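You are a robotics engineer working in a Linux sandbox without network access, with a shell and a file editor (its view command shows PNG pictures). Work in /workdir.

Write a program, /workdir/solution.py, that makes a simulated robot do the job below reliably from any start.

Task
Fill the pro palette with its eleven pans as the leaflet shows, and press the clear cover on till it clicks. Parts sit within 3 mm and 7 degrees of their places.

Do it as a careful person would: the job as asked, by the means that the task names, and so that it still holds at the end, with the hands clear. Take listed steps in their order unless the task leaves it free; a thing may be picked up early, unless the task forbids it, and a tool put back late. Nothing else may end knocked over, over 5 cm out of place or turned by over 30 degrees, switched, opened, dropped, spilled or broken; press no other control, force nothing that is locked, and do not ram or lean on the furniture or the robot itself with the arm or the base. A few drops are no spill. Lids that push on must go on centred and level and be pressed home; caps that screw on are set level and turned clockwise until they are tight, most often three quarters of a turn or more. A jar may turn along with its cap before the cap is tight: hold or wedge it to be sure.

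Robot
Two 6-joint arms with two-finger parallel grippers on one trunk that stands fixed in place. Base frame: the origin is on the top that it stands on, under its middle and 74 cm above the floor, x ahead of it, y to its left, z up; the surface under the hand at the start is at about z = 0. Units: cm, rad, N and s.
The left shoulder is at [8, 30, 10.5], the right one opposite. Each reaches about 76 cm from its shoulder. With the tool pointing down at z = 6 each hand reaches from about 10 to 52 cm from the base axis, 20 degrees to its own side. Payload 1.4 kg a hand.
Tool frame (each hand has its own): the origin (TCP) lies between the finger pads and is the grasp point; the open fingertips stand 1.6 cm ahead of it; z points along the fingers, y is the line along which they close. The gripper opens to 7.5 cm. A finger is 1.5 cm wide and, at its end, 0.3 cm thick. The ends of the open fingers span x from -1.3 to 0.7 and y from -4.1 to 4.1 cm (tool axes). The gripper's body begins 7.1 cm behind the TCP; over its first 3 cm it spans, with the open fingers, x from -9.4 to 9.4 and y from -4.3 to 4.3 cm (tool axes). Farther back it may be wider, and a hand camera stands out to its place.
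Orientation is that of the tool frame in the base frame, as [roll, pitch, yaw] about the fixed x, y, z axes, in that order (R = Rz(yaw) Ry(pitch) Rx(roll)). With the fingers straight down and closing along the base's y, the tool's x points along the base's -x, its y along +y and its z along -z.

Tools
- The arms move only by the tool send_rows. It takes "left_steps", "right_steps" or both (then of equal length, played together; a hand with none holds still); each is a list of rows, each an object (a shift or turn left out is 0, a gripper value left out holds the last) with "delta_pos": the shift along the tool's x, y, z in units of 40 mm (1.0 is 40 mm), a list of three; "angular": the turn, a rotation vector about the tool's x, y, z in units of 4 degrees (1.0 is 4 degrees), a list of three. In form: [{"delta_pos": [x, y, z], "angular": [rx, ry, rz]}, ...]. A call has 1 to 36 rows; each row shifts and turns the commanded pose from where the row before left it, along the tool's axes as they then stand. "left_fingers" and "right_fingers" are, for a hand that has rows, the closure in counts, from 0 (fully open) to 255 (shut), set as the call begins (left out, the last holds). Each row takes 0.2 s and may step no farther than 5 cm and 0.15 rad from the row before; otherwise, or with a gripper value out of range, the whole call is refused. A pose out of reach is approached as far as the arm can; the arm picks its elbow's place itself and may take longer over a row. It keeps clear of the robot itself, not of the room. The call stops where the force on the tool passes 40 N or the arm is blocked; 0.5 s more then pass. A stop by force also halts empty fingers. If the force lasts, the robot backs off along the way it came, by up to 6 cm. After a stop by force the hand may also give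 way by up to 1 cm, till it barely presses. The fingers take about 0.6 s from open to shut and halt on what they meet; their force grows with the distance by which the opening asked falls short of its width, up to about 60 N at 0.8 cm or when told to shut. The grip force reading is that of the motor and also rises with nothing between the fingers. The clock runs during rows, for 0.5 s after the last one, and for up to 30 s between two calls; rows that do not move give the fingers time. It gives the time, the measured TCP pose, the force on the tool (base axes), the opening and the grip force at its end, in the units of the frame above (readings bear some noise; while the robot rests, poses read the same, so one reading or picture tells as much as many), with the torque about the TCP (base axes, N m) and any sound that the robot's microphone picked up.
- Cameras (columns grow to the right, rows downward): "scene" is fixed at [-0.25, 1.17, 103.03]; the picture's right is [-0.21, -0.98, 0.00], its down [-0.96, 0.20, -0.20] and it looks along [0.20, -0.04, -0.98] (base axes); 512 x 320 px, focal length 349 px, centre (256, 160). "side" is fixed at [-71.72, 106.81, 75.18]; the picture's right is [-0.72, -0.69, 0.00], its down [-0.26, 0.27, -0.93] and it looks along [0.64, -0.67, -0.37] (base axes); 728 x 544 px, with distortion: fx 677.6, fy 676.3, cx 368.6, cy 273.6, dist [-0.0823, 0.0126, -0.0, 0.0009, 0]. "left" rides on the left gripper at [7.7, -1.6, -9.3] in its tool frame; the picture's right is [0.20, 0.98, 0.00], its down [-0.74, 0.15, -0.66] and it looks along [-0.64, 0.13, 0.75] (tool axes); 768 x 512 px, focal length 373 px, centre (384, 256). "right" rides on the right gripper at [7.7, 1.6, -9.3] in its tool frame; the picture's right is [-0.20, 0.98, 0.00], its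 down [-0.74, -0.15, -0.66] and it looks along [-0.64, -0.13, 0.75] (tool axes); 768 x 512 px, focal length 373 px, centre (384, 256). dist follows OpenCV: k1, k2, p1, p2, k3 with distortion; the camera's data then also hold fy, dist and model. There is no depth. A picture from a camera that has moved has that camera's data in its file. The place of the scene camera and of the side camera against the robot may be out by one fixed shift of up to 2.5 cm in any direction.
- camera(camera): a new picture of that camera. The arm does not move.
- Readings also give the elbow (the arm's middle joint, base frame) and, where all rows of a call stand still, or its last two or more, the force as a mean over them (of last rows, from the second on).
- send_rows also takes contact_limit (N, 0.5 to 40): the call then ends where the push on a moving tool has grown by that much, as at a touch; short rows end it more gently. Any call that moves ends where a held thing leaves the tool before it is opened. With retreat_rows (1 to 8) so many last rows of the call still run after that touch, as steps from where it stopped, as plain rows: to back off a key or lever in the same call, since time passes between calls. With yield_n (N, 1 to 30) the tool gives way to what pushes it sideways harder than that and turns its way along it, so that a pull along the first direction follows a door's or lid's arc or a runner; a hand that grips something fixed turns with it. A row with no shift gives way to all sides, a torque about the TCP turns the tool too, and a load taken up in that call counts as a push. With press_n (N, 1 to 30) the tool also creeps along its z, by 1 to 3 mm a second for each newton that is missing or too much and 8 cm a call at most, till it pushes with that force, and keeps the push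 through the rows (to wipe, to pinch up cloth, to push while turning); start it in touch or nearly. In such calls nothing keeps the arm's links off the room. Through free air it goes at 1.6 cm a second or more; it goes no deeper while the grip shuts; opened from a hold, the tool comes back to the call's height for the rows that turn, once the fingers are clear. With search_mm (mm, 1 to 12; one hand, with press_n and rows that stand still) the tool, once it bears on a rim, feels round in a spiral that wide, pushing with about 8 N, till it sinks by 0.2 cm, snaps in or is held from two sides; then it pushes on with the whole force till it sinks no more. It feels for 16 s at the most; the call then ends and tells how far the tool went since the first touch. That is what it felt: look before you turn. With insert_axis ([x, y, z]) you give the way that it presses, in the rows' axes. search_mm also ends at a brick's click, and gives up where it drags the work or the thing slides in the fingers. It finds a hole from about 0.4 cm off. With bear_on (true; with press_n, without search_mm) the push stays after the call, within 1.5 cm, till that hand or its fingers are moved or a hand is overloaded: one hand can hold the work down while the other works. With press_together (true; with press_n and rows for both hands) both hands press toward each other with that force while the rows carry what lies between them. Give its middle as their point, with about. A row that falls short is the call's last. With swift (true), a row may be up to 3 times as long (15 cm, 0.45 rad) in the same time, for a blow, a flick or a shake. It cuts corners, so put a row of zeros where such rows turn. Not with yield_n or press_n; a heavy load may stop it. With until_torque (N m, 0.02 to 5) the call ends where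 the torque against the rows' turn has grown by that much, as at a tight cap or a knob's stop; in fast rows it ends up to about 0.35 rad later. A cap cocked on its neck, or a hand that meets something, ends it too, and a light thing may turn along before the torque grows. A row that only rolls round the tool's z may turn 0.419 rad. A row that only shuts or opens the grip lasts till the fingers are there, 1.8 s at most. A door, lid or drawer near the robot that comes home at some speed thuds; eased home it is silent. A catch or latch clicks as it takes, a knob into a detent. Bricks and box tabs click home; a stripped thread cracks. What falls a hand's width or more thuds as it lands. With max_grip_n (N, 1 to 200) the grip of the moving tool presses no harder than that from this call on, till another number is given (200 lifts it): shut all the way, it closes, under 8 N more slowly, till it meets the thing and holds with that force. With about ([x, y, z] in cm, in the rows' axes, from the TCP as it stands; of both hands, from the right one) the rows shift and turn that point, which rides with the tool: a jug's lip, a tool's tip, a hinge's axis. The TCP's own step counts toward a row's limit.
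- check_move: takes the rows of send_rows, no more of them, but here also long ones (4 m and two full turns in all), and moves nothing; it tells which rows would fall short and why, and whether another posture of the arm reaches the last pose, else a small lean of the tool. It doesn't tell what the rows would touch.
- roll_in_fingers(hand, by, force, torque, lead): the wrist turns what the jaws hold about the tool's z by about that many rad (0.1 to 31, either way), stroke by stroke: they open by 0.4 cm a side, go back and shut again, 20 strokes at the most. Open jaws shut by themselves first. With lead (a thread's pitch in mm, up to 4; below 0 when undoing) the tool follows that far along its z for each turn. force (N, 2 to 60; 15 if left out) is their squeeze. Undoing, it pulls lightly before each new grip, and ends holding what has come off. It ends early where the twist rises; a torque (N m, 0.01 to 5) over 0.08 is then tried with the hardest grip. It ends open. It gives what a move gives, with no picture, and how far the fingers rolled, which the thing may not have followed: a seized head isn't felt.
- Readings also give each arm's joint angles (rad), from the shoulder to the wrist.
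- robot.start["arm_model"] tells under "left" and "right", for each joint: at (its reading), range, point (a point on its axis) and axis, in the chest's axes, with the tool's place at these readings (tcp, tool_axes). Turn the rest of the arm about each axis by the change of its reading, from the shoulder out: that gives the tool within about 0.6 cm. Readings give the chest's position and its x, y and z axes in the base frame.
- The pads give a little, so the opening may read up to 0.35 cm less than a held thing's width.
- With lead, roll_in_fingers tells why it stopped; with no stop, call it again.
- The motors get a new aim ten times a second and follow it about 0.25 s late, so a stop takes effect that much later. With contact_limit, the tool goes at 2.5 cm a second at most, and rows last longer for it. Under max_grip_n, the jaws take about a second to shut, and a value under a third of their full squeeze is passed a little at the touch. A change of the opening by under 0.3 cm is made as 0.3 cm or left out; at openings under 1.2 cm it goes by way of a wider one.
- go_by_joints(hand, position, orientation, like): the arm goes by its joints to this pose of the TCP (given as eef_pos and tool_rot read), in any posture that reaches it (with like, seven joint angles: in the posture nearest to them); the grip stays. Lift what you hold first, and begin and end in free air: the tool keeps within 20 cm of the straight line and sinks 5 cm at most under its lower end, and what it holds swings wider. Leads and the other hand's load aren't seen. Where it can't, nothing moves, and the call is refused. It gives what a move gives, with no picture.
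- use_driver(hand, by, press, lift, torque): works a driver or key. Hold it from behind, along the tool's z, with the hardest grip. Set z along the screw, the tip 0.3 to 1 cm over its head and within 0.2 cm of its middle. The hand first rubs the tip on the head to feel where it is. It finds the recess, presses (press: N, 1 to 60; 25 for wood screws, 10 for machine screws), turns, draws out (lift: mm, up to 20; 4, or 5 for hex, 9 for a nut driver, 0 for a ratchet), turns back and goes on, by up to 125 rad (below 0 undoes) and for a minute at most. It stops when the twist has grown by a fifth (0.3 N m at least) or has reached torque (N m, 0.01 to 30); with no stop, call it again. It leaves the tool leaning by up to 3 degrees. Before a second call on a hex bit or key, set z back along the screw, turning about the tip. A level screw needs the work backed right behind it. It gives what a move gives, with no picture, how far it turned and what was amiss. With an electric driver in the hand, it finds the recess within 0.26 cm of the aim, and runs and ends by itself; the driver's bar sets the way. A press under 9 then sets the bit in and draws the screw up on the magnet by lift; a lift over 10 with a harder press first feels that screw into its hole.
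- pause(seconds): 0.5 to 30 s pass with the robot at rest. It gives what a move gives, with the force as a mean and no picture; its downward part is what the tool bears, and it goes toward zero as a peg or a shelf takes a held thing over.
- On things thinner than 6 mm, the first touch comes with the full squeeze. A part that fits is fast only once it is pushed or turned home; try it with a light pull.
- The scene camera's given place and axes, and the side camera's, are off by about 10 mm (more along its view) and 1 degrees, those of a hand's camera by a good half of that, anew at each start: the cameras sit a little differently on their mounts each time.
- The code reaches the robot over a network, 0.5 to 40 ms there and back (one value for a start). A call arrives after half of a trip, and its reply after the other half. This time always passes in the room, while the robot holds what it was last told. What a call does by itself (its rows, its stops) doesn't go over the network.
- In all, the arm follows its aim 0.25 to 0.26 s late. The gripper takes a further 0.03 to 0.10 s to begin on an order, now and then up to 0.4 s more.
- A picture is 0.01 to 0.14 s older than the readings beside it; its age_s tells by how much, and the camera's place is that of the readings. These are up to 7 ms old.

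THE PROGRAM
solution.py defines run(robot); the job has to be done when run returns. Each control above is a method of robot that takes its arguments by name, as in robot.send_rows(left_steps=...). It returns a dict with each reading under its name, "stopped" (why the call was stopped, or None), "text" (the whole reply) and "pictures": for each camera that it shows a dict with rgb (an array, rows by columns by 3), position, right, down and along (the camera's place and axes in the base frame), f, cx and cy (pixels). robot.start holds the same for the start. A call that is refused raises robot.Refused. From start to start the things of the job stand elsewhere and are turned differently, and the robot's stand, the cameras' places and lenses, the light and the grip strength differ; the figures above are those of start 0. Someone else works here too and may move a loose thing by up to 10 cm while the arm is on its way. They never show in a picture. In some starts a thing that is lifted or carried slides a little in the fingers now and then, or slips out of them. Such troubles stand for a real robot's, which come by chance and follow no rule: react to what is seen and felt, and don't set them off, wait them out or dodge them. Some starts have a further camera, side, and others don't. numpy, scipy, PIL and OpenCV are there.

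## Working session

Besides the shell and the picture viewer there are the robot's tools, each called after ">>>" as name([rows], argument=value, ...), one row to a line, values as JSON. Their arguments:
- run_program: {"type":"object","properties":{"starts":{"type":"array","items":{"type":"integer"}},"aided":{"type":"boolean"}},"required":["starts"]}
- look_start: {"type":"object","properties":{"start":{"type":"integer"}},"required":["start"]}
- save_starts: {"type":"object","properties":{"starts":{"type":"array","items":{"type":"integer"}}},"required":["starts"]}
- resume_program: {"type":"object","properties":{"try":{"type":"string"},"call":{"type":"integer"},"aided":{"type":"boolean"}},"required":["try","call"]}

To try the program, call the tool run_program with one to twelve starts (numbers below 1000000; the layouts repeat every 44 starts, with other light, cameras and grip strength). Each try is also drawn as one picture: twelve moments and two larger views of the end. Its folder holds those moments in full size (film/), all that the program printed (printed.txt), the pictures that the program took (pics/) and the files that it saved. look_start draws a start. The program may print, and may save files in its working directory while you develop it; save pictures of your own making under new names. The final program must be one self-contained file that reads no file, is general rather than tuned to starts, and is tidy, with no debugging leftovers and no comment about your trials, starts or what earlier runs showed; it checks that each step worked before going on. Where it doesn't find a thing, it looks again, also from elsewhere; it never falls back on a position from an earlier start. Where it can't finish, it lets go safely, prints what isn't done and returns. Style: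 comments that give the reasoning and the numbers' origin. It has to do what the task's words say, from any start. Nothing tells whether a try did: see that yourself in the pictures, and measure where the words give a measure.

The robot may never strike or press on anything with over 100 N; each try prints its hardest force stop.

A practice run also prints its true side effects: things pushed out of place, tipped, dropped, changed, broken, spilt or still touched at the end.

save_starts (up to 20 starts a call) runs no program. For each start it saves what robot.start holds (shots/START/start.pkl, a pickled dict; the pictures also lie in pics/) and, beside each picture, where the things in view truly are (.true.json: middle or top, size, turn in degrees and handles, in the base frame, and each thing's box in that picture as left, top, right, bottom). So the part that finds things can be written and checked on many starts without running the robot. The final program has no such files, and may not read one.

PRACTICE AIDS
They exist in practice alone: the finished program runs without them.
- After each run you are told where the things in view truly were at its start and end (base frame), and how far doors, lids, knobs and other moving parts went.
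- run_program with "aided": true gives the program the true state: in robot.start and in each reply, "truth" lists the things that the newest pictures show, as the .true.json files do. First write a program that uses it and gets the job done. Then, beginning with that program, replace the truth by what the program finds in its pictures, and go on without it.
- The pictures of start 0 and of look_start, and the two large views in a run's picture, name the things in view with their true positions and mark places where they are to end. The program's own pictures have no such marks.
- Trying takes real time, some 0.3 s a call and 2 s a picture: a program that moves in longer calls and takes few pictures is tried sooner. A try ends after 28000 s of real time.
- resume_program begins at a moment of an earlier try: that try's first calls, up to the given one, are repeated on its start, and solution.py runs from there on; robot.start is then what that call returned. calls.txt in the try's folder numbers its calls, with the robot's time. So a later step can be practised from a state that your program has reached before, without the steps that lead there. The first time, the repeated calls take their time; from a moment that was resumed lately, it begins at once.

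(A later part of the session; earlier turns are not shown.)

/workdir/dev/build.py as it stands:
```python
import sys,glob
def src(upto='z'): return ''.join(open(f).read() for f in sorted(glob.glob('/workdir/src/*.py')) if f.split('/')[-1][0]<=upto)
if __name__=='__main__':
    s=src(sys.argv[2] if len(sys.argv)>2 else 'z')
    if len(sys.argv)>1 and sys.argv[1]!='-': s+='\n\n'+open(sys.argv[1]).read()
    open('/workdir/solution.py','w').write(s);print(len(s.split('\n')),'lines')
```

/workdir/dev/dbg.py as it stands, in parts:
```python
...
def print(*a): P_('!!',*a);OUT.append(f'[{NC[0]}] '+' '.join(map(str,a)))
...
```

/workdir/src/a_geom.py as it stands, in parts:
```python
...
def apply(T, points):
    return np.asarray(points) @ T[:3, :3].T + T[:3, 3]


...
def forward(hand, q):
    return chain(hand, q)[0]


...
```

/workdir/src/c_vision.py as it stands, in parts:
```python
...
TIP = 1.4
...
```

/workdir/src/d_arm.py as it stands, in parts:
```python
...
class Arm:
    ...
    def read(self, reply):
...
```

```bash
cd /workdir/runs && for s in 28 29 30 31 33 39 42 43; do echo "== $s"; grep -n -B4 -A3 -E "!! Setback: the (fingers|face)" 025_start$s/dbg.txt | cut -c1-220; done
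```

```text
== 28
31-[71] look 23 r [ 30.6 -20.7   6.7] pal 0.89/290 s1.5 corr 0.05 0.1 
32-[71]    home contour pan True 0.05 0.03 0.3 0.3
33-[71] grip face powder pan at [35.3  5.1  2.1] tilt 0 right pitch 0 gap 6.8 cost 0.0 direct cpu 20
34-[73] look 24 r [35.   5.2  7.2]  - 
35:[80] !! Setback: the fingers didn't get down beside the face powder pan
36-[82] grip face powder pan at [35.2  5.   2. ] tilt 0 right pitch 8 gap 6.8 cost 0.2 direct cpu 21
37-[84] look 25 r [35.   4.7  6.5]  - 
38-[90] look 26 r [ 29.3 -14.6   7.8] pal 1.00/168 s1.4 corr 0.07 0.1 held d 0.09 1.5 depth 0.61 aside 0.33 up 3.41 tilt 1.4 turn 0.0
== 29
25-[64] look 17 r [ 30.2 -21.2   6.8] pal 0.84/251 s1.0 corr 0.04 0.1 
26-[64]    home contour pan True 0.03 0.04 0.4 0.2
27-[64] grip face powder pan at [43.2 -0.4  1.8] tilt 0 right pitch 8 gap 6.8 cost 0.2 direct cpu 19
28-[66] look 18 r [43.  -0.4  7. ]  - 
29:[72] !! Setback: the fingers didn't get down beside the face powder pan
30-[74] grip face powder pan at [43.1 -0.4  2.2] tilt 0 right pitch 0 gap 6.8 cost 0.0 direct cpu 20
31-[76] look 19 r [43.  -0.7  6.4]  - 
32-[82]     send_rows {} stopped in row 14 (right hand): the held thing left the tool; the commanded pose is now the measured one stopped in row 14 (right hand): the held thing left the tool; the commanded pose is now th
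33:[82] !! Setback: the face powder pan slipped out
34-[84] look 20 r [ 25.4 -24.6  15.7] pal 0.98/247 s3.3 corr 0.10 0.3 
35-[84] grip face powder pan at [35.9 -9.9  2.9] tilt 26 right pitch 0 gap 6.8 cost 0.0 direct cpu 23
36-[86] look 21 r [ 35.2 -11.8   6.8]  - 
== 30
137-[349] look 78 r [ 17.1 -22.6   6.8] pal 0.85/381 s2.2 corr 0.06 0.2 
138-[349]    home yellow shadow pan True 0.02 -0.04 0.6 0.0
139-[349] grip blue shadow pan at [46.3 15.5  1.1] tilt 0 left pitch 0 gap 4.4 cost 0.0 relay cpu 41
140-[352] look 79 l [47.4 15.1  6.8]  - 
141:[361] !! Setback: the fingers didn't get down beside the blue shadow pan
142-[363] grip blue shadow pan at [46.9 16.8  0.8] tilt 0 left pitch 8 gap 4.4 cost 0.2 relay cpu 42
143-[366] look 80 l [46.7 17.1  6.6]  - 
144-[372] look 81 l [15.5  1.9  7.3] pal 0.87/166 s3.8 corr 0.34 0.6 held d 0.27 0.5 depth 0.45 aside 20.64 up 2.74 tilt 0.6 turn 0.0
== 31
39-[83] look 24 r [ 29.  -15.3   6.8] pal 0.73/172 s5.0 corr 0.09 0.2 
40-[83]    home face powder pan True 0.07 -0.06 0.4 0.0
41-[83] grip orange lip pan at [27.4 16.5  1.5] tilt 0 left pitch 0 gap 4.4 cost 0.0 relay cpu 23
42-[86] look 25 l [27.5 16.5  6.8]  - 
43:[89] !! Setback: the fingers missed the orange lip pan
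44-[91] grip orange lip pan at [26.8 16.4  1.6] tilt 0 left pitch -8 gap 4.4 cost 0.2 relay cpu 23
45-[93] look 26 l [26.9 16.5  6.9]  - 
46-[93] grip orange lip pan at [32.6  9.8  1.5] tilt 0 right pitch 0 gap 4.4 cost 0.0 direct cpu 23
--
74-[185] look 42 r [ 25.6 -20.6   6.8] pal 0.91/381 s1.3 corr 0.03 0.0 
75-[185]    home red lip pan True 0.06 -0.02 0.3 0.2
76-[185] grip green shadow pan at [38.9 -6.   2.2] tilt 0 right pitch 0 gap 4.4 cost 0.0 direct cpu 26
77-[187] look 43 r [38.9 -6.   6.9]  - 
78:[191] !! Setback: the fingers didn't get down beside the green shadow pan
79-[193] grip green shadow pan at [39.  -6.3  2. ] tilt 0 right pitch 8 gap 4.4 cost 0.2 direct cpu 27
80-[195] look 44 r [38.9 -6.6  6.4]  - 
81-[201] look 45 r [ 21.3 -21.2   7.4] pal 0.94/380 s2.2 corr 0.08 0.1 held d 0.10 0.8 depth 0.62 aside 0.11 up 3.00 tilt 0.7 turn 0.0
--
89-[218] grip purple shadow pan at [37.4  5.8  2. ] tilt 0 right pitch 8 gap 4.4 cost 0.2 direct cpu 29
90-[220] look 49 r [37.4  5.5  7.1]  - 
91-[220] grip purple shadow pan at [37.4  5.9  2. ] tilt 0 right pitch 8 gap 4.4 cost 0.2 direct cpu 30
92-[222] look 50 r [37.3  5.8  7.2]  - 
93:[227] !! Setback: the fingers didn't get down beside the purple shadow pan
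94-[229] grip purple shadow pan at [37.4  5.8  2.1] tilt 0 right pitch 0 gap 4.4 cost 0.0 direct cpu 30
95-[231] look 51 r [37.7  5.8  6.6]  - 
96-[243] look 52 r [22.  -4.6  7.1]  - held d 0.07 5.5 depth 0.98 aside 12.87 up 3.00 tilt 5.7 turn 0.0
--
103-[269] look 56 r [ 21.7 -17.4   6.9] pal 0.86/335 s0.8 corr 0.03 0.1 
104-[269]    home purple shadow pan True 0.04 -0.00 0.1 0.0
105-[269] grip teal shadow pan at [45.2  1.   1.9] tilt 0 right pitch -8 gap 4.4 cost 0.2 direct cpu 33
106-[271] look 57 r [45.   1.2  7.3]  - 
107:[279] !! Setback: the fingers didn't get down beside the teal shadow pan
108-[281] grip teal shadow pan at [45.  1.  2.] tilt 0 right pitch 15 gap 4.4 cost 0.6 direct cpu 34
109-[283] look 58 r [45.   0.4  7. ]  - 
110-[295] look 59 r [ 21.5 -14.    7.5] pal 0.95/244 s2.2 corr 0.07 0.1 held d 0.28 0.6 depth 0.88 aside 0.34 up 3.36 tilt 0.4 turn 0.0
== 33
18-[49] look 14 r [ 29.8 -17.4   6.9] pal 0.79/252 s1.0 corr 0.01 0.0 
19-[49]    home highlighter pan True 0.03 -0.00 0.9 0.3
20-[49] grip contour pan at [38.5  4.   2.2] tilt 0 right pitch 8 gap 6.8 cost 0.2 direct cpu 20
21-[51] look 15 r [38.4  3.9  7.1]  - 
22:[58] !! Setback: the fingers didn't get down beside the contour pan
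23-[60] grip contour pan at [38.5  4.2  2.2] tilt 0 right pitch 8 gap 4.4 cost 0.2 direct cpu 21
24-[62] look 16 r [38.5  4.6  7. ]  - 
25-[71] look 17 r [ 30.1 -11.6   8. ] pal 0.89/315 s2.7 corr 0.08 0.3 held d 0.22 2.0 depth 0.65 aside 0.30 up 3.64 tilt 2.3 turn 0.4
== 39
9-[21] palette [26.44 -1.23 -0.04] [26.6, -0.5, 1.8] leaflet [48.3  -1.9   0.08] [59.2, 0.1, 13.3] -85.0 cpu 14
10-[21] high 1.4; cont 1.2; face 1.1; oran 0.8; pink 1.5; red  0.9; gree 0.3 t26/27; purp 1.3; teal 1.3; yell 0.8; blue 1.4; cove 1.8 t0/2
11-[21] grip highlighter pan at [39.1 -2.6  1.9] tilt 0 right pitch 0 gap 4.4 cost 0.0 direct cpu 14
12-[24] look 10 r [39.1 -2.3  7.1]  - 
13:[31] !! Setback: the fingers didn't get down beside the highlighter pan
14-[33] grip highlighter pan at [39.2 -2.3  2.3] tilt 0 right pitch -8 gap 6.8 cost 0.2 direct cpu 15
15-[35] look 11 r [39.2 -2.8  6.4] pal 0.88/100 s2.0 corr 0.27 0.5 
16-[44] look 12 r [30.8 -7.9  7.8] pal 0.93/182 s1.7 corr 0.09 0.2 held d 0.15 0.9 depth 0.22 aside 0.26 up 3.09 tilt 0.8 turn 0.9
== 42
49-[106] look 29 r [ 27.6 -18.3   6.9] pal 0.89/432 s1.2 corr 0.02 0.1 
50-[106]    home pink lip pan True 0.04 -0.04 0.5 0.0
51-[106] grip red lip pan at [21.1  9.   2.2] tilt 0 right pitch 0 gap 4.4 cost 0.0 direct cpu 20
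52-[108] look 30 r [20.8  8.9  6.9]  - 
53:[113] !! Setback: the fingers didn't get down beside the red lip pan
54-[115] grip red lip pan at [20.8  8.8  2.4] tilt 0 right pitch -8 gap 4.4 cost 0.2 direct cpu 20
55-[117] look 31 r [20.7  8.8  6.4]  - 
56-[123] look 32 r [ 27.7 -14.    7.5] pal 0.97/423 s2.0 corr 0.08 0.1 held d 0.06 1.2 depth 0.63 aside 0.26 up 3.17 tilt 1.7 turn 0.6
== 43
87-[185] look 49 r [ 22.2 -12.7   6.7] pal 0.86/346 s4.0 corr 0.11 0.3 
88-[185]    home teal shadow pan True 0.08 -0.11 0.3 0.0
89-[185] grip yellow shadow pan at [25.4 14.4  1.4] tilt 0 right pitch 0 gap 4.4 cost 0.0 direct cpu 30
90-[187] look 50 r [25.5 14.4  7.3]  - 
91:[195] !! Setback: the fingers didn't get down beside the yellow shadow pan
92-[197] grip yellow shadow pan at [25.3 14.   1.4] tilt 0 right pitch -8 gap 4.4 cost 0.2 direct cpu 30
93-[200] look 51 r [25.2 13.9  6.5]  - 
94-[206] look 52 r [ 22.8 -27.6   7.9] pal 0.98/333 s1.4 corr 0.09 0.2 held d 0.08 0.8 depth 0.56 aside 0.12 up 3.41 tilt 1.6 turn 0.0
```

```bash
cd /workdir/dev && cat rl.py; cat > t36.py <<'EOF'
import sys,pickle,numpy as np
sys.path.insert(0,'/workdir/dev')
src=''.join(open(f'/workdir/src/{f}.py').read() for f in ('a_geom',))
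exec(src)
np.set_printoptions(precision=2,suppress=True,linewidth=170)
def load(f):
    o=[];h=open(f,'rb')
    while True:
        try:o.append(pickle.load(h))
        except EOFError:return o
for a in sys.argv[1:]:
    run,start,c0,c1=map(int,a.split(':'))
    print('==',a)
    for r in load(f'/workdir/runs/{run:03d}_start{start}/lag.pkl'):
        if c0<=r['call']<=c1:
            T=forward(r['hand'],r['q']);G=forward(r['hand'],r['goal']);C=forward(r['hand'],r['command'] if r['command'] is not None else r['q'])
            tip=lambda T:apply(T,np.array([0,0,TIP]))
            print(r['call'],'free' if r['free'] else 'cont','tip',tip(T),'miss mm',((tip(T)-tip(G))*10).round(1),'dq',((r['q']-r['goal'])*1000).round(0),'cmd-q',((r['command']-r['q'])*1000).round(0) if r['command'] is not None else None)
EOF
python t36.py 25:28:73:90 25:29:66:83 25:30:352:361 25:31:86:89 25:31:187:191 25:31:222:227 25:31:271:279 25:33:51:58 25:39:24:31 25:42:108:113 25:43:187:195
```

```text
from build import src
from common import *
import types,sys
exec(src());np.set_printoptions(precision=2,suppress=True,linewidth=170)
def view_of(e):
    cal=Calibration();cal.__dict__.update(pickle.loads(e['cal']))
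    arm=types.SimpleNamespace(hand=e['hand'],calibration=cal,q=e['q'],slack=e['slack'],gap=e['gap']);v=View(arm,rgb_of(e))
    sc=Scene(cal);sc.leaflet=e['leaflet']
    for p,s in zip(sc.pans,e['seated']): p.seated=s
    return v,sc
def draw(v,image,mask,edges,T,k=1,im=None,weakest=2):
    im=cv2.resize(np.clip(v.image,0,255).astype(np.uint8),None,fx=k,fy=k,interpolation=cv2.INTER_CUBIC) if im is None else im
    u,n=edges.in_picture(T);keep=visible(mask,u);u,n=u[keep],n[keep]
    o,s=find_edges(image,u,n,edges[keep],2)
    for a,b,c,d in zip(u,n,o,s):
        cv2.circle(im,tuple(np.round(((a+.5)*k-.5)*16).astype(int)),20,(0,255,0) if abs(c)<.8 and d>weakest else (255,0,0) if d>weakest else (0,128,255),-1,cv2.LINE_AA,4)
    return im
== 25:28:73:90Traceback (most recent call last):
  File "/workdir/dev/t36.py", line 18, in <module>
    print(r['call'],'free' if r['free'] else 'cont','tip',tip(T),'miss mm',((tip(T)-tip(G))*10).round(1),'dq',((r['q']-r['goal'])*1000).round(0),'cmd-q',((r['command']-r['q'])*1000).round(0) if r['command'] is not None else None)
                                                          ~~~^^^
  File "/workdir/dev/t36.py", line 17, in <lambda>
    tip=lambda T:apply(T,np.array([0,0,TIP]))
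                                       ^^^
NameError: name 'TIP' is not defined. Did you mean: 'tip'?
```

```bash
cd /workdir/dev && sed -i "s/for f in ('a_geom',)/for f in ('a_geom','b_things')/" t36.py && python t36.py 25:28:73:90 25:29:66:83 25:30:352:361 25:31:86:89 25:31:187:191 25:31:222:227 25:31:271:279 25:33:51:58 25:39:24:31 25:42:108:113 25:43:187:195
```

```text
== 25:28:73:90Traceback (most recent call last):
  File "/workdir/dev/t36.py", line 18, in <module>
    print(r['call'],'free' if r['free'] else 'cont','tip',tip(T),'miss mm',((tip(T)-tip(G))*10).round(1),'dq',((r['q']-r['goal'])*1000).round(0),'cmd-q',((r['command']-r['q'])*1000).round(0) if r['command'] is not None else None)
                                                          ~~~^^^
  File "/workdir/dev/t36.py", line 17, in <lambda>
    tip=lambda T:apply(T,np.array([0,0,TIP]))
                                       ^^^
NameError: name 'TIP' is not defined. Did you mean: 'tip'?
```

```bash
cd /workdir/dev && grep -n "^TIP" ../src/*; cat ../src/f_plan.py
```

```text
../src/c_vision.py:135:TIP = 1.4


# ---------------------------------------------------------------- keeping clear of things
# An arm and what it holds are a set of balls (x, y, z, radius). Everything else is a block with
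# rounded upright edges. The robot's own sizes come from the tool's description and from where
# check_move says that the arm would meet the robot's body; they agree with that to about 3 mm.

TRAVEL_HEIGHT = 5.2  # of fingertips and held things: 1 cm over the cover's handle, the highest thing that lies about
PLATE_EDGE = 39.5    # how far the arms' plates reach to each side
WORK_HALF = 58       # the table is free for this far to each side of the palette
LEAFLET_MARGIN = 1.2  # its place is known to about that
OWN_MARGIN = 0.5     # from the robot's body, as a command leads the arm by about that


@functools.cache
def hand_balls(hand, gap):
    slices = ((1.3, 0.15, 0.17, (0.42, 0, -0.42)), (0.95, 0.18, 0.2, (0.4, -0.15, -0.7)), (0.6, 0.21, 0.22, (0.37, -0.35, -1.05)),
              (-0.4, 0.3, 0.32, (0.3, -0.8, -1.9)), (-1.5, 0.42, 0.45, (0.2, -1.3, -2.8)),
              (-3.2, 0.8, 0.85, (-0.1, -2.1, -4.1)), (-5.3, 1.2, 1.3, (-0.6, -3.3, -6)))
    fingers = [[x, s * (y + gap / 2), z, radius] for s in (1, -1) for z, y, radius, xs in slices for x in xs]
    body = [[x, y, -6.6, 0.6] for x in (-9, -6.75, -4.5, -2.25, 0) for y in (-3.85, -1.3, 1.3, 3.85) if x in (-9, 0) or abs(y) > 3]
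    body += [[x, y, -9, 1.3] for x in (-8.1, -4.5, -1) for y in (-3, 3)] + [[-3.5, 0, z, 3.5] for z in (-11, -14, -17)]
    camera = [[8.6, -1.9 * SIDE[hand], -10.7, 1.5], [4.7, -SIDE[hand], -11, 0.8], [1, 0, -12, 0.8]]
    return np.array(fingers + body + camera)


def tool_balls(hand, gap, held=None, hold=None):
    balls = hand_balls(hand, round(gap, 1))
    if held is None:
        return balls
    points = apply(hold, held.hull())
    return np.vstack([balls, np.c_[points, np.full(len(points), 0.01)]])


def arm_balls(hand, joints, in_tool):
    """The balls of the hand and forearm, and those of the shoulder and upper arm."""
    tool, p, axes = chain(hand, joints)
    wrist = [[*(p[4] + SIDE[hand] * d * axes[4]), 3.1] for d in (4.4, 6.8)] + [[*p[3], 3.6], [*(p[3] + p[4]) / 2, 3.3]]
    forearm = [[*(p[3] + t * (p[2] - p[3]) + [0, 0, 3 * t]), 3.6 + t] for t in (0.2, 0.4, 0.6, 0.8, 1)]
    upper = [[*(0.8 * p[1] + 0.2 * p[0] - [0, 0, 0.9]), 5.6], [*(p[1] + 0.134 * (p[2] - p[1])), 4.9]]
    upper += [[*(p[1] + t * (p[2] - p[1])), 3.8] for t in (0.3, 0.4, 0.5, 0.6, 0.75)]
    return np.vstack([np.c_[apply(tool, in_tool[:, :3]), in_tool[:, 3]], wrist, forearm]), np.array(upper)


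def block(top, half, height, radius=0.0, margin=0.0):
    """An obstacle that hangs `height` under the pose `top`; `margin` is to be kept from it."""
    return inv(top @ shift(z=-height / 2)), np.array([half[0] - radius, half[1] - radius, height / 2, radius, margin])


def blocks_of(part, margin=0.0):
    blocks = [block(part.pose, part.half, part.height, part.half[0] * part.is_round, margin)]
    if part.is_cover:
        blocks.append(block(part.pose @ shift(z=HANDLE_HEIGHT), HANDLE_HALF, HANDLE_HEIGHT, 0, margin))
    return blocks


def floor(height):
    return block(shift(z=height), (300, 300), 50)


@functools.cache
def robot_blocks():
    """The scene camera's post (foot, collar and leaning pole) and the arms' plates."""
    post = [block(shift(z=5.3), (5.45, 5.45), 6, 5.45), block(shift(z=9.9), (3.4, 3.4), 6, 3.4),
            block(shift(0.45, 0, 8) @ frame(ry(-0.35)) @ shift(z=45), (2.3, 2.3), 45, 2.3)]
    return post + [block(shift(*shoulder(hand)[:2], 5.1), (3.2, 10.3), 6, 3.2, 1.35) for hand in SIDE]


def distances(points, blocks):
    """From each point to each block, less the block's margin."""
    poses, sizes = (np.array(column) for column in zip(*blocks))
    out = np.abs(np.einsum("bij,pj->pbi", poses[:, :3, :3], points) + poses[:, :3, 3]) - sizes[:, :3]
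    level_, upright = out[..., :2], out[..., 2]
    level_ = np.linalg.norm(np.maximum(level_, 0), axis=2) + np.minimum(level_.max(2), 0) - sizes[:, 3]
    return np.hypot(np.maximum(level_, 0), np.maximum(upright, 0)) + np.minimum(np.maximum(level_, upright), 0) - sizes[:, 4]


def between(a, b):
    """The least distance between two sets of balls."""
    return (np.linalg.norm(a[:, None, :3] - b[:, :3], axis=2) - a[:, 3:] - b[:, 3]).min()


class Room:
    """What one arm, with these balls in its tool frame, has to keep clear of."""

    def __init__(self, arm, in_tool, blocks, other_arm):
        self.arm, self.in_tool, self.blocks, self.other_arm = arm, in_tool, blocks, other_arm

    def from_robot(self, balls, upper):
        return min((distances(balls[:, :3], robot_blocks()) - balls[:, 3:]).min(), between(balls[:len(self.in_tool)], upper))

    def clearance(self, joints):
        balls, upper = arm_balls(self.arm.hand, joints, self.in_tool)
        own = self.from_robot(balls, upper)
        if own < 4:  # the controller guards the robot's body too, and it goes by the motors' readings
            own = min(own, self.from_robot(*arm_balls(self.arm.hand, self.arm.reading(joints), self.in_tool)) - OWN_MARGIN)
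        return min(own, (distances(balls[:, :3], self.blocks) - balls[:, 3:]).min(), between(np.vstack([balls, upper]), self.other_arm) - 2)

    def leg(self, a, b, least):
        """A way that is straight in the joints, but with the tool's height changing evenly; None if it has less room than `least`."""
        hand, path = self.arm.hand, {}
        start, end = forward(hand, a), forward(hand, b)
        count = int(max(np.linalg.norm(jacobian(hand, q, T[:3, 3])[:3] @ (b - a)) for q, T in ((a, start), (b, end))) / 2.6)
        count = max(count, int(np.abs(b - a).max() / 0.09), pieces(start, end, 2.6, 0.09))
        for k in sorted(range(1, count), key=lambda k: -(k & -k)):  # coarse steps first: a blocked leg is soon known
            even = a + k / count * (b - a)
            T = forward(hand, even)
            T[2, 3] = start[2, 3] + k / count * (end[2, 3] - start[2, 3])
            joints = self.arm.solve(T, 0.0)
            path[k] = even if joints is None else joints
            if self.clearance(path[k]) < least:
                return None
        return [path[k] for k in range(1, count)] + [b]

    def way_points(self, ends):
        """Yields poses to go by: first the handy ones, then ever more for the tight spots."""
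        hand, tools = self.arm.hand, [forward(self.arm.hand, end) for end in ends]
        swings, rolls = -SIDE[hand] * ends[:, 0], SIDE[hand] * ends[:, 5]
        yield ([shift(z=rise) @ T for T in tools for rise in (2, 6)]
               + [around(hand, *values) for values in itertools.product(swings, (22, 31), (9, 13), {0, *rolls.round(1)})])
        yield ([shift(*away * way[:2], rise) @ T for T in tools for way in circle(1, 0, 8)[0] for away, rise in ((3, 1), (8, 3))]
               + [shift(z=rise) @ forward(hand, np.r_[q, end[1:]]) for end in ends for q in np.linspace(*ends[:, 0], 5) for rise in (0.5, 3)])
        low, high = [min(swings) - 0.3, 13, 6, min(rolls) - 0.6, -0.8], [max(swings) + 0.3, 34, 16, max(rolls) + 0.6, 0.5]
        yield [around(hand, *values) for values in np.random.default_rng(0).uniform(low, high, (150, 5))]

    def route(self, goal):
        """The shortest clear way from where the arm is; or None."""
        nodes, legs = [self.arm.joints, goal], {}
        for poses in self.way_points(np.array(nodes)):
            nodes += [joints for joints in map(self.arm.solve, poses) if joints is not None]
            path = self.shortest(nodes, legs)
            if path is not None:
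                return path
        return None

    def shortest(self, nodes, legs):
        """From the first of these joint angles to the second. A leg is checked, and noted in `legs`, only once a best way wants it."""
        # The arm cuts corners by up to 1 cm; less is accepted only where an end itself has less.
        room = np.minimum([self.clearance(joints) for joints in nodes], 1.0)
        length = np.linalg.norm((np.array(nodes)[:, None] - np.array(nodes)) * [3, 3, 3, 1, 1, 0.6], axis=2) + 0.1
        length[2 + np.flatnonzero(room[2:] < min(room[:2].max(), 0.6))] = np.inf
        for _ in range(1000):
            before, stops = dijkstra(length, indices=0, return_predecessors=True)[1], [1]
            if before[1] < 0:
                break
            while stops[0] != 0:
                stops.insert(0, before[stops[0]])
            for i, j in zip(stops, stops[1:]):
                if (i, j) not in legs:
                    legs[i, j] = self.leg(nodes[i], nodes[j], min(room[i], room[j]) - 0.2)
                if legs[i, j] is None:
                    length[i, j] = np.inf
                    break
            else:
                return [joints for i, j in zip(stops, stops[1:]) for joints in legs[i, j] + [nodes[j]]]
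        return None


# ---------------------------------------------------------------- ways to grip a part

class Grip:
    """`hold` is the part's pose in the tool frame, `width` what lies between the pads, `gap` their
    opening on the way down; `cost` is what speaks against this grip."""

    def __init__(self, yaw, pitch, tip_height, width, spare, cost):
        # Pitched, a corner of the fingertip (0.55 cm from its middle) reaches lowest.
        tip = frame(pointing_down(yaw, pitch), (0, 0, tip_height + 0.55 * abs(np.sin(pitch))))
        self.hold = inv(tip @ shift(z=-TIP))
        self.pitch, self.width, self.gap, self.cost = pitch, width, min(width + 2 * spare, FULL_GAP), cost
        # The way out, in the part's frame. Steep pitches serve in tight spots, where the hand has to back out as well.
        self.way = -pointing_down(yaw, 0.7 * pitch * (abs(pitch) > 20 * DEG))[:, 2]


def grips_of(part):
    if part.is_cover:  # by the handle, best lengthwise, as the pads then leave it least play
        return [Grip(k * np.pi / 2, pitch * DEG, 0.3, 2 * HANDLE_HALF[1 - k % 2], 0.9, k % 2 + abs(pitch) / 10)
                for k in range(4) for pitch in (0, 10, -10, 20)]
    # A seated pan stands out by 0.8 cm: the fingertips may reach down 0.65 cm of that.
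    yaws = np.arange(24) * np.pi / 12 if part.is_round else np.arange(4) * np.pi / 2
    return [Grip(yaw, pitch * DEG, -depth, 2 * part.half[1 - round(yaw / (np.pi / 2)) % 2], spare, cost + (pitch / 20) ** 2)
            for yaw in yaws for pitch in (0, *np.outer((8, 15, 22, 29, 36, 43, 50), (1, -1)).flat)
            for depth, spare, cost in ((0.65, 0.8, 0), (0.65, 0.4, 0.5), (0.45, 0.25, 2))]
```

```bash
cd /workdir/dev && sed -i "s/^exec(src)/exec(src);TIP=1.4/" t36.py && python t36.py 25:28:73:90 25:29:66:83 25:30:352:361 25:31:86:89 25:31:187:191 25:31:222:227 25:31:271:279 25:33:51:58 25:39:24:31 25:42:108:113 25:43:187:195
```

```text
== 25:28:73:90
74 free tip [35.07  5.32  2.71] miss mm [-0.7 -0.2 -3.9] dq [ 1.  6.  5. -4.  1.  3.] cmd-q [ -3. -21.   3.  -4.   9.  11.]
75 free tip [35.13  5.25  2.73] miss mm [-0.1 -0.9 -3.7] dq [-1.  5.  5. -4.  1.  1.] cmd-q [ -3. -23. -23.  11.  11. -10.]
76 free tip [35.22  5.25  3.05] miss mm [ 0.9 -0.8 -0.5] dq [-1. -2.  5. -4.  4.  1.] cmd-q [ -4. -18. -25.  13.   8.  -9.]
77 cont tip [35.05  5.17  1.56] miss mm [-1.  -1.8 -3.4] dq [-1. -1. 16. -8.  1.  1.] cmd-q [ -5.  23. -11.   2. -12. -10.]
78 cont tip [35.06  5.03  1.62] miss mm [ 1.1 -2.8 -2.8] dq [-7. -1. 13. -8. -4. -2.] cmd-q [ -1. -19. -25.   9.  -8.  -8.]
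79 cont tip [35.18  5.17  2.34] miss mm [2.1 0.4 4.5] dq [ -4. -10.   0.  -4.  -3.  -4.] cmd-q [ -1.  -9. -26.  12.  -7.  -4.]
80 cont tip [35.17  5.18  2.23] miss mm [1.7 0.  3.4] dq [-4. -6. -3.  1. -3. -1.] cmd-q [ -1.  28. -23.  11.  -6.  -4.]
82 free tip [35.19  5.04  6.18] miss mm [ 1.8 -1.6  2.7] dq [ -6. -10.   6.  -4.  -1.  -2.] cmd-q [  1.  31. -28.  15.  -7.  -3.]
83 free tip [35.19  5.38  5.75] miss mm [-1.5 -0.6 -2.8] dq [ 3. -0. 12. -5.  4.  1.] cmd-q [  8. -19.  -6.  -1.   8. -10.]
85 free tip [35.09  5.53  3.21] miss mm [-2.2 -0.4 -0.9] dq [ 1. -4. 11. -3. -5. -1.] cmd-q [  9. -15.  -8.  -1.  -6. -11.]
86 cont tip [35.12  5.56  2.09] miss mm [-2.  -0.2 -0.1] dq [ 3. -5. 10. -3. -2. -6.] cmd-q [ 8. 29. -8.  0. 12. -6.]
88 free tip [35.02  5.33  6.63] miss mm [-1.5 -0.6 -0.7] dq [ 3. -9. 18. -9.  3. -1.] cmd-q [  8.  32. -42.  21.   7.  -8.]
89 free tip [ 29.85 -14.33   6.63] miss mm [ 1.  -2.6  2.7] dq [-12.  -9.  -2.   5.  -7. -11.] cmd-q [ 6. -9.  4. -8. -2.  2.]
== 25:29:66:83
67 free tip [43.24  0.24  2.74] miss mm [ 0.7 -1.3 -4.8] dq [-3.  8.  5. -5.  0. -4.] cmd-q [ -3. -31.   3.  -4.  11.  -8.]
68 free tip [43.03  0.42  3.01] miss mm [-1.4  0.5 -2.1] dq [ 4.  3.  3. -1.  3.  0.] cmd-q [  3. -29. -22.  12.   9.  13.]
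69 cont tip [43.24  0.36  1.79] miss mm [ 0.6 -0.3 -2.3] dq [-2.  8. -5.  1. -2.  3.] cmd-q [ -3. -35.  11.  -8. -15.  10.]
70 cont tip [43.22  0.33  1.65] miss mm [-0.1 -0.6 -3.7] dq [-1.  4.  7. -7. -0.  1.] cmd-q [ -2. -32.   3.  -3. -15.  11.]
71 cont tip [43.2   0.34  1.66] miss mm [-0.2 -0.4 -3.6] dq [-1.  8.  0. -1. -0.  1.] cmd-q [ -3. -35.   3.  -3. -15.  10.]
72 cont tip [43.22  0.32  1.68] miss mm [ 0.1 -0.6 -3.4] dq [-1.  8. -2. -0. -0.  0.] cmd-q [ -2. -36.   4.  -4. -15.  11.]
74 free tip [43.22  0.41  5.93] miss mm [0.9 1.2 1.3] dq [ -0.  11. -26.  12.  -3.  -1.] cmd-q [ -3.   9.   6.   0. -12.  12.]
75 free tip [42.96 -0.15  5.39] miss mm [-1.5 -3.  -3.1] dq [-3.  0. 11.  2. -1. -1.] cmd-q [  8. -28.  -5.   5.  12. -11.]
77 free tip [42.95  0.23  3.01] miss mm [-0.9  0.5 -1.7] dq [  3.  -3.  12. -10.   3.   5.] cmd-q [  4. -25.  -8.   3.   9.   9.]
78 cont tip [43.16  0.08  2.14] miss mm [ 1.1 -1.1  1.6] dq [-2. -1. -5.  5.  3. -0.] cmd-q [ -3.  16.   7.  -9.   9. -11.]
79 cont tip [43.17  0.09  2.06] miss mm [1.  0.1 0.9] dq [-1. -3.  2. -4.  2. -2.] cmd-q [-3. 18.  5. -6.  9. -9.]
81 free tip [43.04 -0.12  6.6 ] miss mm [ 0.5 -1.2  1.5] dq [-2. -5.  4. -0.  2. -2.] cmd-q [ -2.  20. -18.   8.   9.  -8.]
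83 free tip [ 26.29 -23.96  14.77] miss mm [2.1 1.5 7.6] dq [  4. -20. -13.  -2.   2.   7.] cmd-q [-10.  -6.  16.  10.   9.   5.]
== 25:30:352:361
354 free tip [48.93 13.51  2.12] miss mm [ 0.6  2.  -6. ] dq [ -4.  22. -14.   8.   1.  -2.] cmd-q [ -6.  -4.  20. -15.   1.  -8.]
355 free tip [48.87 13.59  1.7 ] miss mm [ -0.    2.9 -10.2] dq [-6. 21.  4. -6.  1.  3.] cmd-q [ -4. -34.   7.  -4.   0.   8.]
356 free tip [48.72 13.34  2.35] miss mm [-1.5  0.3 -3.7] dq [ 1.  5.  7. -2.  1.  1.] cmd-q [  5. -24. -27.  14.   0. -11.]
357 free tip [48.84 13.27  2.73] miss mm [-0.3 -0.3 -0. ] dq [ 2.  3. -5.  5.  2. -3.] cmd-q [  5. -24. -17.   8.  -0.  -7.]
358 cont tip [48.87 13.14  1.3 ] miss mm [-0.4 -1.5 -2.3] dq [ 3.  5.  1. -3.  1.  4.] cmd-q [ 5.  6.  8. -4.  1.  5.]
359 cont tip [48.54 13.3   1.35] miss mm [-3.6  0.2 -1.8] dq [ 2.  6. -2. 14.  0. -1.] cmd-q [  6. -27.   9.  -3.   2.   6.]
360 cont tip [48.08 13.47  1.22] miss mm [-4.9  0.7 -2.5] dq [ 3.  2.  7. 10.  2.  1.] cmd-q [  5. -24.   1.   1.   1.   6.]
361 cont tip [47.86 13.54  1.09] miss mm [-2.5 -0.4 -3.2] dq [ 4.  3.  7. -1.  3. -1.] cmd-q [  4. -25.  -8.  12.  -0.   8.]
== 25:31:86:89
87 free tip [27.23 17.98  2.27] miss mm [ 0.4  0.4 -0.9] dq [-2.  7. -2.  1.  2.  2.] cmd-q [  8.   7.  18. -11.   7.   8.]
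88 cont tip [26.91 17.89  0.9 ] miss mm [-2.7 -0.5 -2.6] dq [ 3.  4.  8. -5. -5.  7.] cmd-q [ 4.  9. 11. -7. -6.  3.]
== 25:31:187:191
188 free tip [38.96 -3.83  3.07] miss mm [-0.1 -1.6 -1.5] dq [-3.  6. -4.  6. -1. -6.] cmd-q [ -5.  10.  14. -13. -13.  -8.]
189 cont tip [39.17 -3.57  2.42] miss mm [1.9 0.8 4.1] dq [ -1.   2. -21.  14.  -0.  -2.] cmd-q [ -6.   8.  32. -23. -14.  10.]
190 cont tip [38.41 -4.15  1.68] miss mm [-6.2 -5.  -3.3] dq [-2. -0. 17. 12. -4.  3.] cmd-q [ -5.  14.  14.   3. -11.   7.]
191 cont tip [38.14 -4.37  1.83] miss mm [-2.7 -2.7 -1.3] dq [-1.  5. -1. 14. -0.  2.] cmd-q [ -6. -23.  15.   1. -13.   6.]
== 25:31:222:227
223 free tip [36.87  8.49  3.01] miss mm [ 1.4 -1.9 -7.3] dq [-3. 17. -3.  0.  4. -0.] cmd-q [ -5. -36.  16. -14.   7.  12.]
224 free tip [36.71  8.52  3.1 ] miss mm [-0.3 -1.6 -6.4] dq [ -3.   5.  16. -10.  -3.   5.] cmd-q [ -5. -29.  -2.  -4. -11.   7.]
225 free tip [36.94  8.7   4.05] miss mm [2.  0.2 3. ] dq [ -3.   2. -16.   8.  -1.  -2.] cmd-q [ -5. -28.   8.  -1.  12. -10.]
226 cont tip [36.99  8.68  2.31] miss mm [ 2.3 -0.3 -2.3] dq [ -2.  11. -10.   2.   5.   0.] cmd-q [ -6. -38.  19. -15.   6. -12.]
227 cont tip [36.92  8.56  1.97] miss mm [ 0.3 -1.9 -5.8] dq [ -2.   2.  19. -14.   0.  -5.] cmd-q [ -5. -29.  -1.  -3.   8.  -7.]
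== 25:31:271:279
272 free tip [44.32  3.41  3.58] miss mm [-0.8 -0.4 -4.7] dq [ 1. 12. -5.  6.  1. -3.] cmd-q [  5. -35.  21. -19.  10.  13.]
273 free tip [44.28  3.42  3.58] miss mm [-1.2 -0.3 -4.7] dq [ 2. 12. -5.  6.  1. -0.] cmd-q [  4. -39.  23. -22.  10.  12.]
274 free tip [44.37  3.53  3.61] miss mm [-0.3  0.8 -4.4] dq [ 2. 10. -1. -4.  0.  2.] cmd-q [  4. -38.  20. -15.  11.  10.]
275 free tip [44.08  3.19  3.58] miss mm [-3.2 -2.6 -4.7] dq [ 2.  6.  5. 10.  1.  3.] cmd-q [  4. -36.  15.  -2.  10.   9.]
276 cont tip [44.34  3.55  2.64] miss mm [-0.8  0.8 -2.1] dq [ 3.  6. -2.  1.  2. -1.] cmd-q [  3. -36.  22. -18.   9. -12.]
277 cont tip [44.36  3.58  2.64] miss mm [-0.3  1.  -2.1] dq [ 2.  4.  1. -4.  2. -0.] cmd-q [  3. -34.  20. -15.   9. -12.]
278 cont tip [44.36  3.58  2.65] miss mm [-0.4  0.7 -2. ] dq [ 2.  5. -1. -1.  2. -0.] cmd-q [  3. -35.  20. -15.   9. -12.]
279 cont tip [44.27  3.52  2.53] miss mm [-1.3  0.1 -3.2] dq [ 2.  4.  4. -2.  0. -1.] cmd-q [  3. -34.  15. -15.  11. -11.]
== 25:33:51:58
52 free tip [38.37  5.    2.24] miss mm [ -2.6  -0.8 -10.9] dq [  3.  13.  21. -14.   1.   1.] cmd-q [  3.  10. -10.   4.   8.   9.]
53 free tip [38.68  5.28  3.66] miss mm [0.4 2.  3.2] dq [  3.   4. -20.  11.   3.   1.] cmd-q [  3. -24.  -2.   3.   7.  10.]
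54 free tip [38.48  5.17  3.31] miss mm [-1.5  0.9 -0.3] dq [  3.   8. -13.  11.  -0.   1.] cmd-q [  3. -29.  20. -18. -12.   9.]
55 cont tip [38.37  5.09  1.72] miss mm [-2.8 -0.1 -4.2] dq [ 3. 10. -2.  6. -3.  2.] cmd-q [  4. -35.  14. -17.  -9.   8.]
56 cont tip [38.37  5.09  1.72] miss mm [-1.5  0.6 -4.2] dq [ 3.  9. -0. -1. -1.  0.] cmd-q [  4. -34.  14. -17.  -9.   8.]
57 cont tip [38.37  5.09  1.72] miss mm [-1.5  0.6 -4.2] dq [ 3.  9. -0. -1. -1.  0.] cmd-q [  4. -34.  14. -17.  -9.   8.]
58 cont tip [38.42  5.14  1.81] miss mm [-1.   1.1 -3.3] dq [ 3.  7. -0. -3. -1.  0.] cmd-q [  4. -32.  14. -15.  -9.   8.]
== 25:39:24:31
25 free tip [38.79 -0.46  2.28] miss mm [-2.7  0.2 -7.3] dq [ 5. 20. -4.  5.  1. -1.] cmd-q [  0. -36.  19. -14.   7.  11.]
26 free tip [38.98 -0.56  2.45] miss mm [-0.8 -0.8 -5.6] dq [-1. 12.  2. -2. -1.  4.] cmd-q [ -8. -34.  15.  -9.  -7.   6.]
27 free tip [39.15 -0.48  2.88] miss mm [ 0.9  0.  -1.3] dq [-2.  5. -4. -0. -0.  1.] cmd-q [ -7. -31.  -6.   5.  -7. -12.]
28 cont tip [39.01 -0.62  1.66] miss mm [-0.6 -1.5 -1.5] dq [-2.  7. -5.  8. -1.  1.] cmd-q [ -6. -34.  21. -17.  -6. -12.]
29 cont tip [39.06 -0.58  1.57] miss mm [ 0.6 -0.6 -2.4] dq [-2.  6. -0. -2.  0.  0.] cmd-q [ -6. -33.  22. -15.  -6. -12.]
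30 cont tip [38.99 -0.66  1.43] miss mm [-0.8 -2.  -3.8] dq [-2.  4. 10. -4.  1.  2.] cmd-q [ -6. -31.  12. -10.  -6. -13.]
31 cont tip [38.97 -0.68  1.45] miss mm [-0.5 -1.6 -3.6] dq [-2.  7.  3.  0.  0.  1.] cmd-q [ -6. -35.  10. -10.  -6. -13.]
== 25:42:108:113
109 free tip [21.13  7.07  2.86] miss mm [-0.2 -2.3 -4.8] dq [ -0.   3.  17. -10.   4.  -2.] cmd-q [  0. -22.   2.  -4.   5. -11.]
110 free tip [21.01  7.33  3.36] miss mm [-1.3  0.3  0.2] dq [ 3.  3. -4.  4. -2. -4.] cmd-q [  1. -23. -16.   8. -10.  -9.]
111 cont tip [21.15  7.5   2.49] miss mm [0.1 1.9 3.5] dq [  3.  -3. -10.   4.   2.  -2.] cmd-q [  1. -21.  22. -15.   7.  14.]
112 cont tip [21.09  7.33  1.64] miss mm [-1.  -0.5 -5. ] dq [ 2. 10.  5. -6.  0. -0.] cmd-q [  2.  12.  17. -10.   8.  14.]
113 cont tip [21.08  7.25  1.55] miss mm [-1.2 -1.4 -5.9] dq [ 2.  9. 10. -7.  1. -1.] cmd-q [  2. -31.   7.  -4.   8.  14.]
== 25:43:187:195
188 free tip [26.18 13.68  2.12] miss mm [-1.1  1.2 -4. ] dq [ 4. 12. -6.  1.  0.  4.] cmd-q [  8. -34.  24. -17.  13.  10.]
189 free tip [26.15 13.66  2.14] miss mm [-1.5  1.  -3.8] dq [ 4. 12. -6.  1.  0. -1.] cmd-q [  8. -37.  26. -18.  13.  -9.]
190 free tip [26.14 13.66  2.15] miss mm [-1.6  1.  -3.7] dq [ 4. 11. -6.  1.  0. -0.] cmd-q [  7. -39.  28. -19.  13. -10.]
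191 free tip [26.14 13.66  2.16] miss mm [-1.6  1.  -3.6] dq [ 4. 11. -6.  2.  0. -0.] cmd-q [  7. -40.  30. -21.  13. -10.]
192 cont tip [26.06 13.6   0.95] miss mm [-2.5  0.3 -3.7] dq [ 5.  8. -1. -0. -0. -5.] cmd-q [  7. -38.  25. -20.  13.  -5.]
193 cont tip [26.05 13.55  0.95] miss mm [-1.6 -0.4 -3.7] dq [ 2.  6.  4. -3. -0. -3.] cmd-q [  7. -36.  21. -19.  13.  -3.]
194 cont tip [26.03 13.56  0.96] miss mm [-1.6  0.2 -3.6] dq [ 3.  8.  0. -1. -0. -0.] cmd-q [  7. -38.  21. -19.  13.  -3.]
195 cont tip [26.03 13.56  0.98] miss mm [-1.5  0.2 -3.4] dq [ 3.  5.  4. -4.  0. -1.] cmd-q [  6. -35.  18. -16.  12.  -3.]
```

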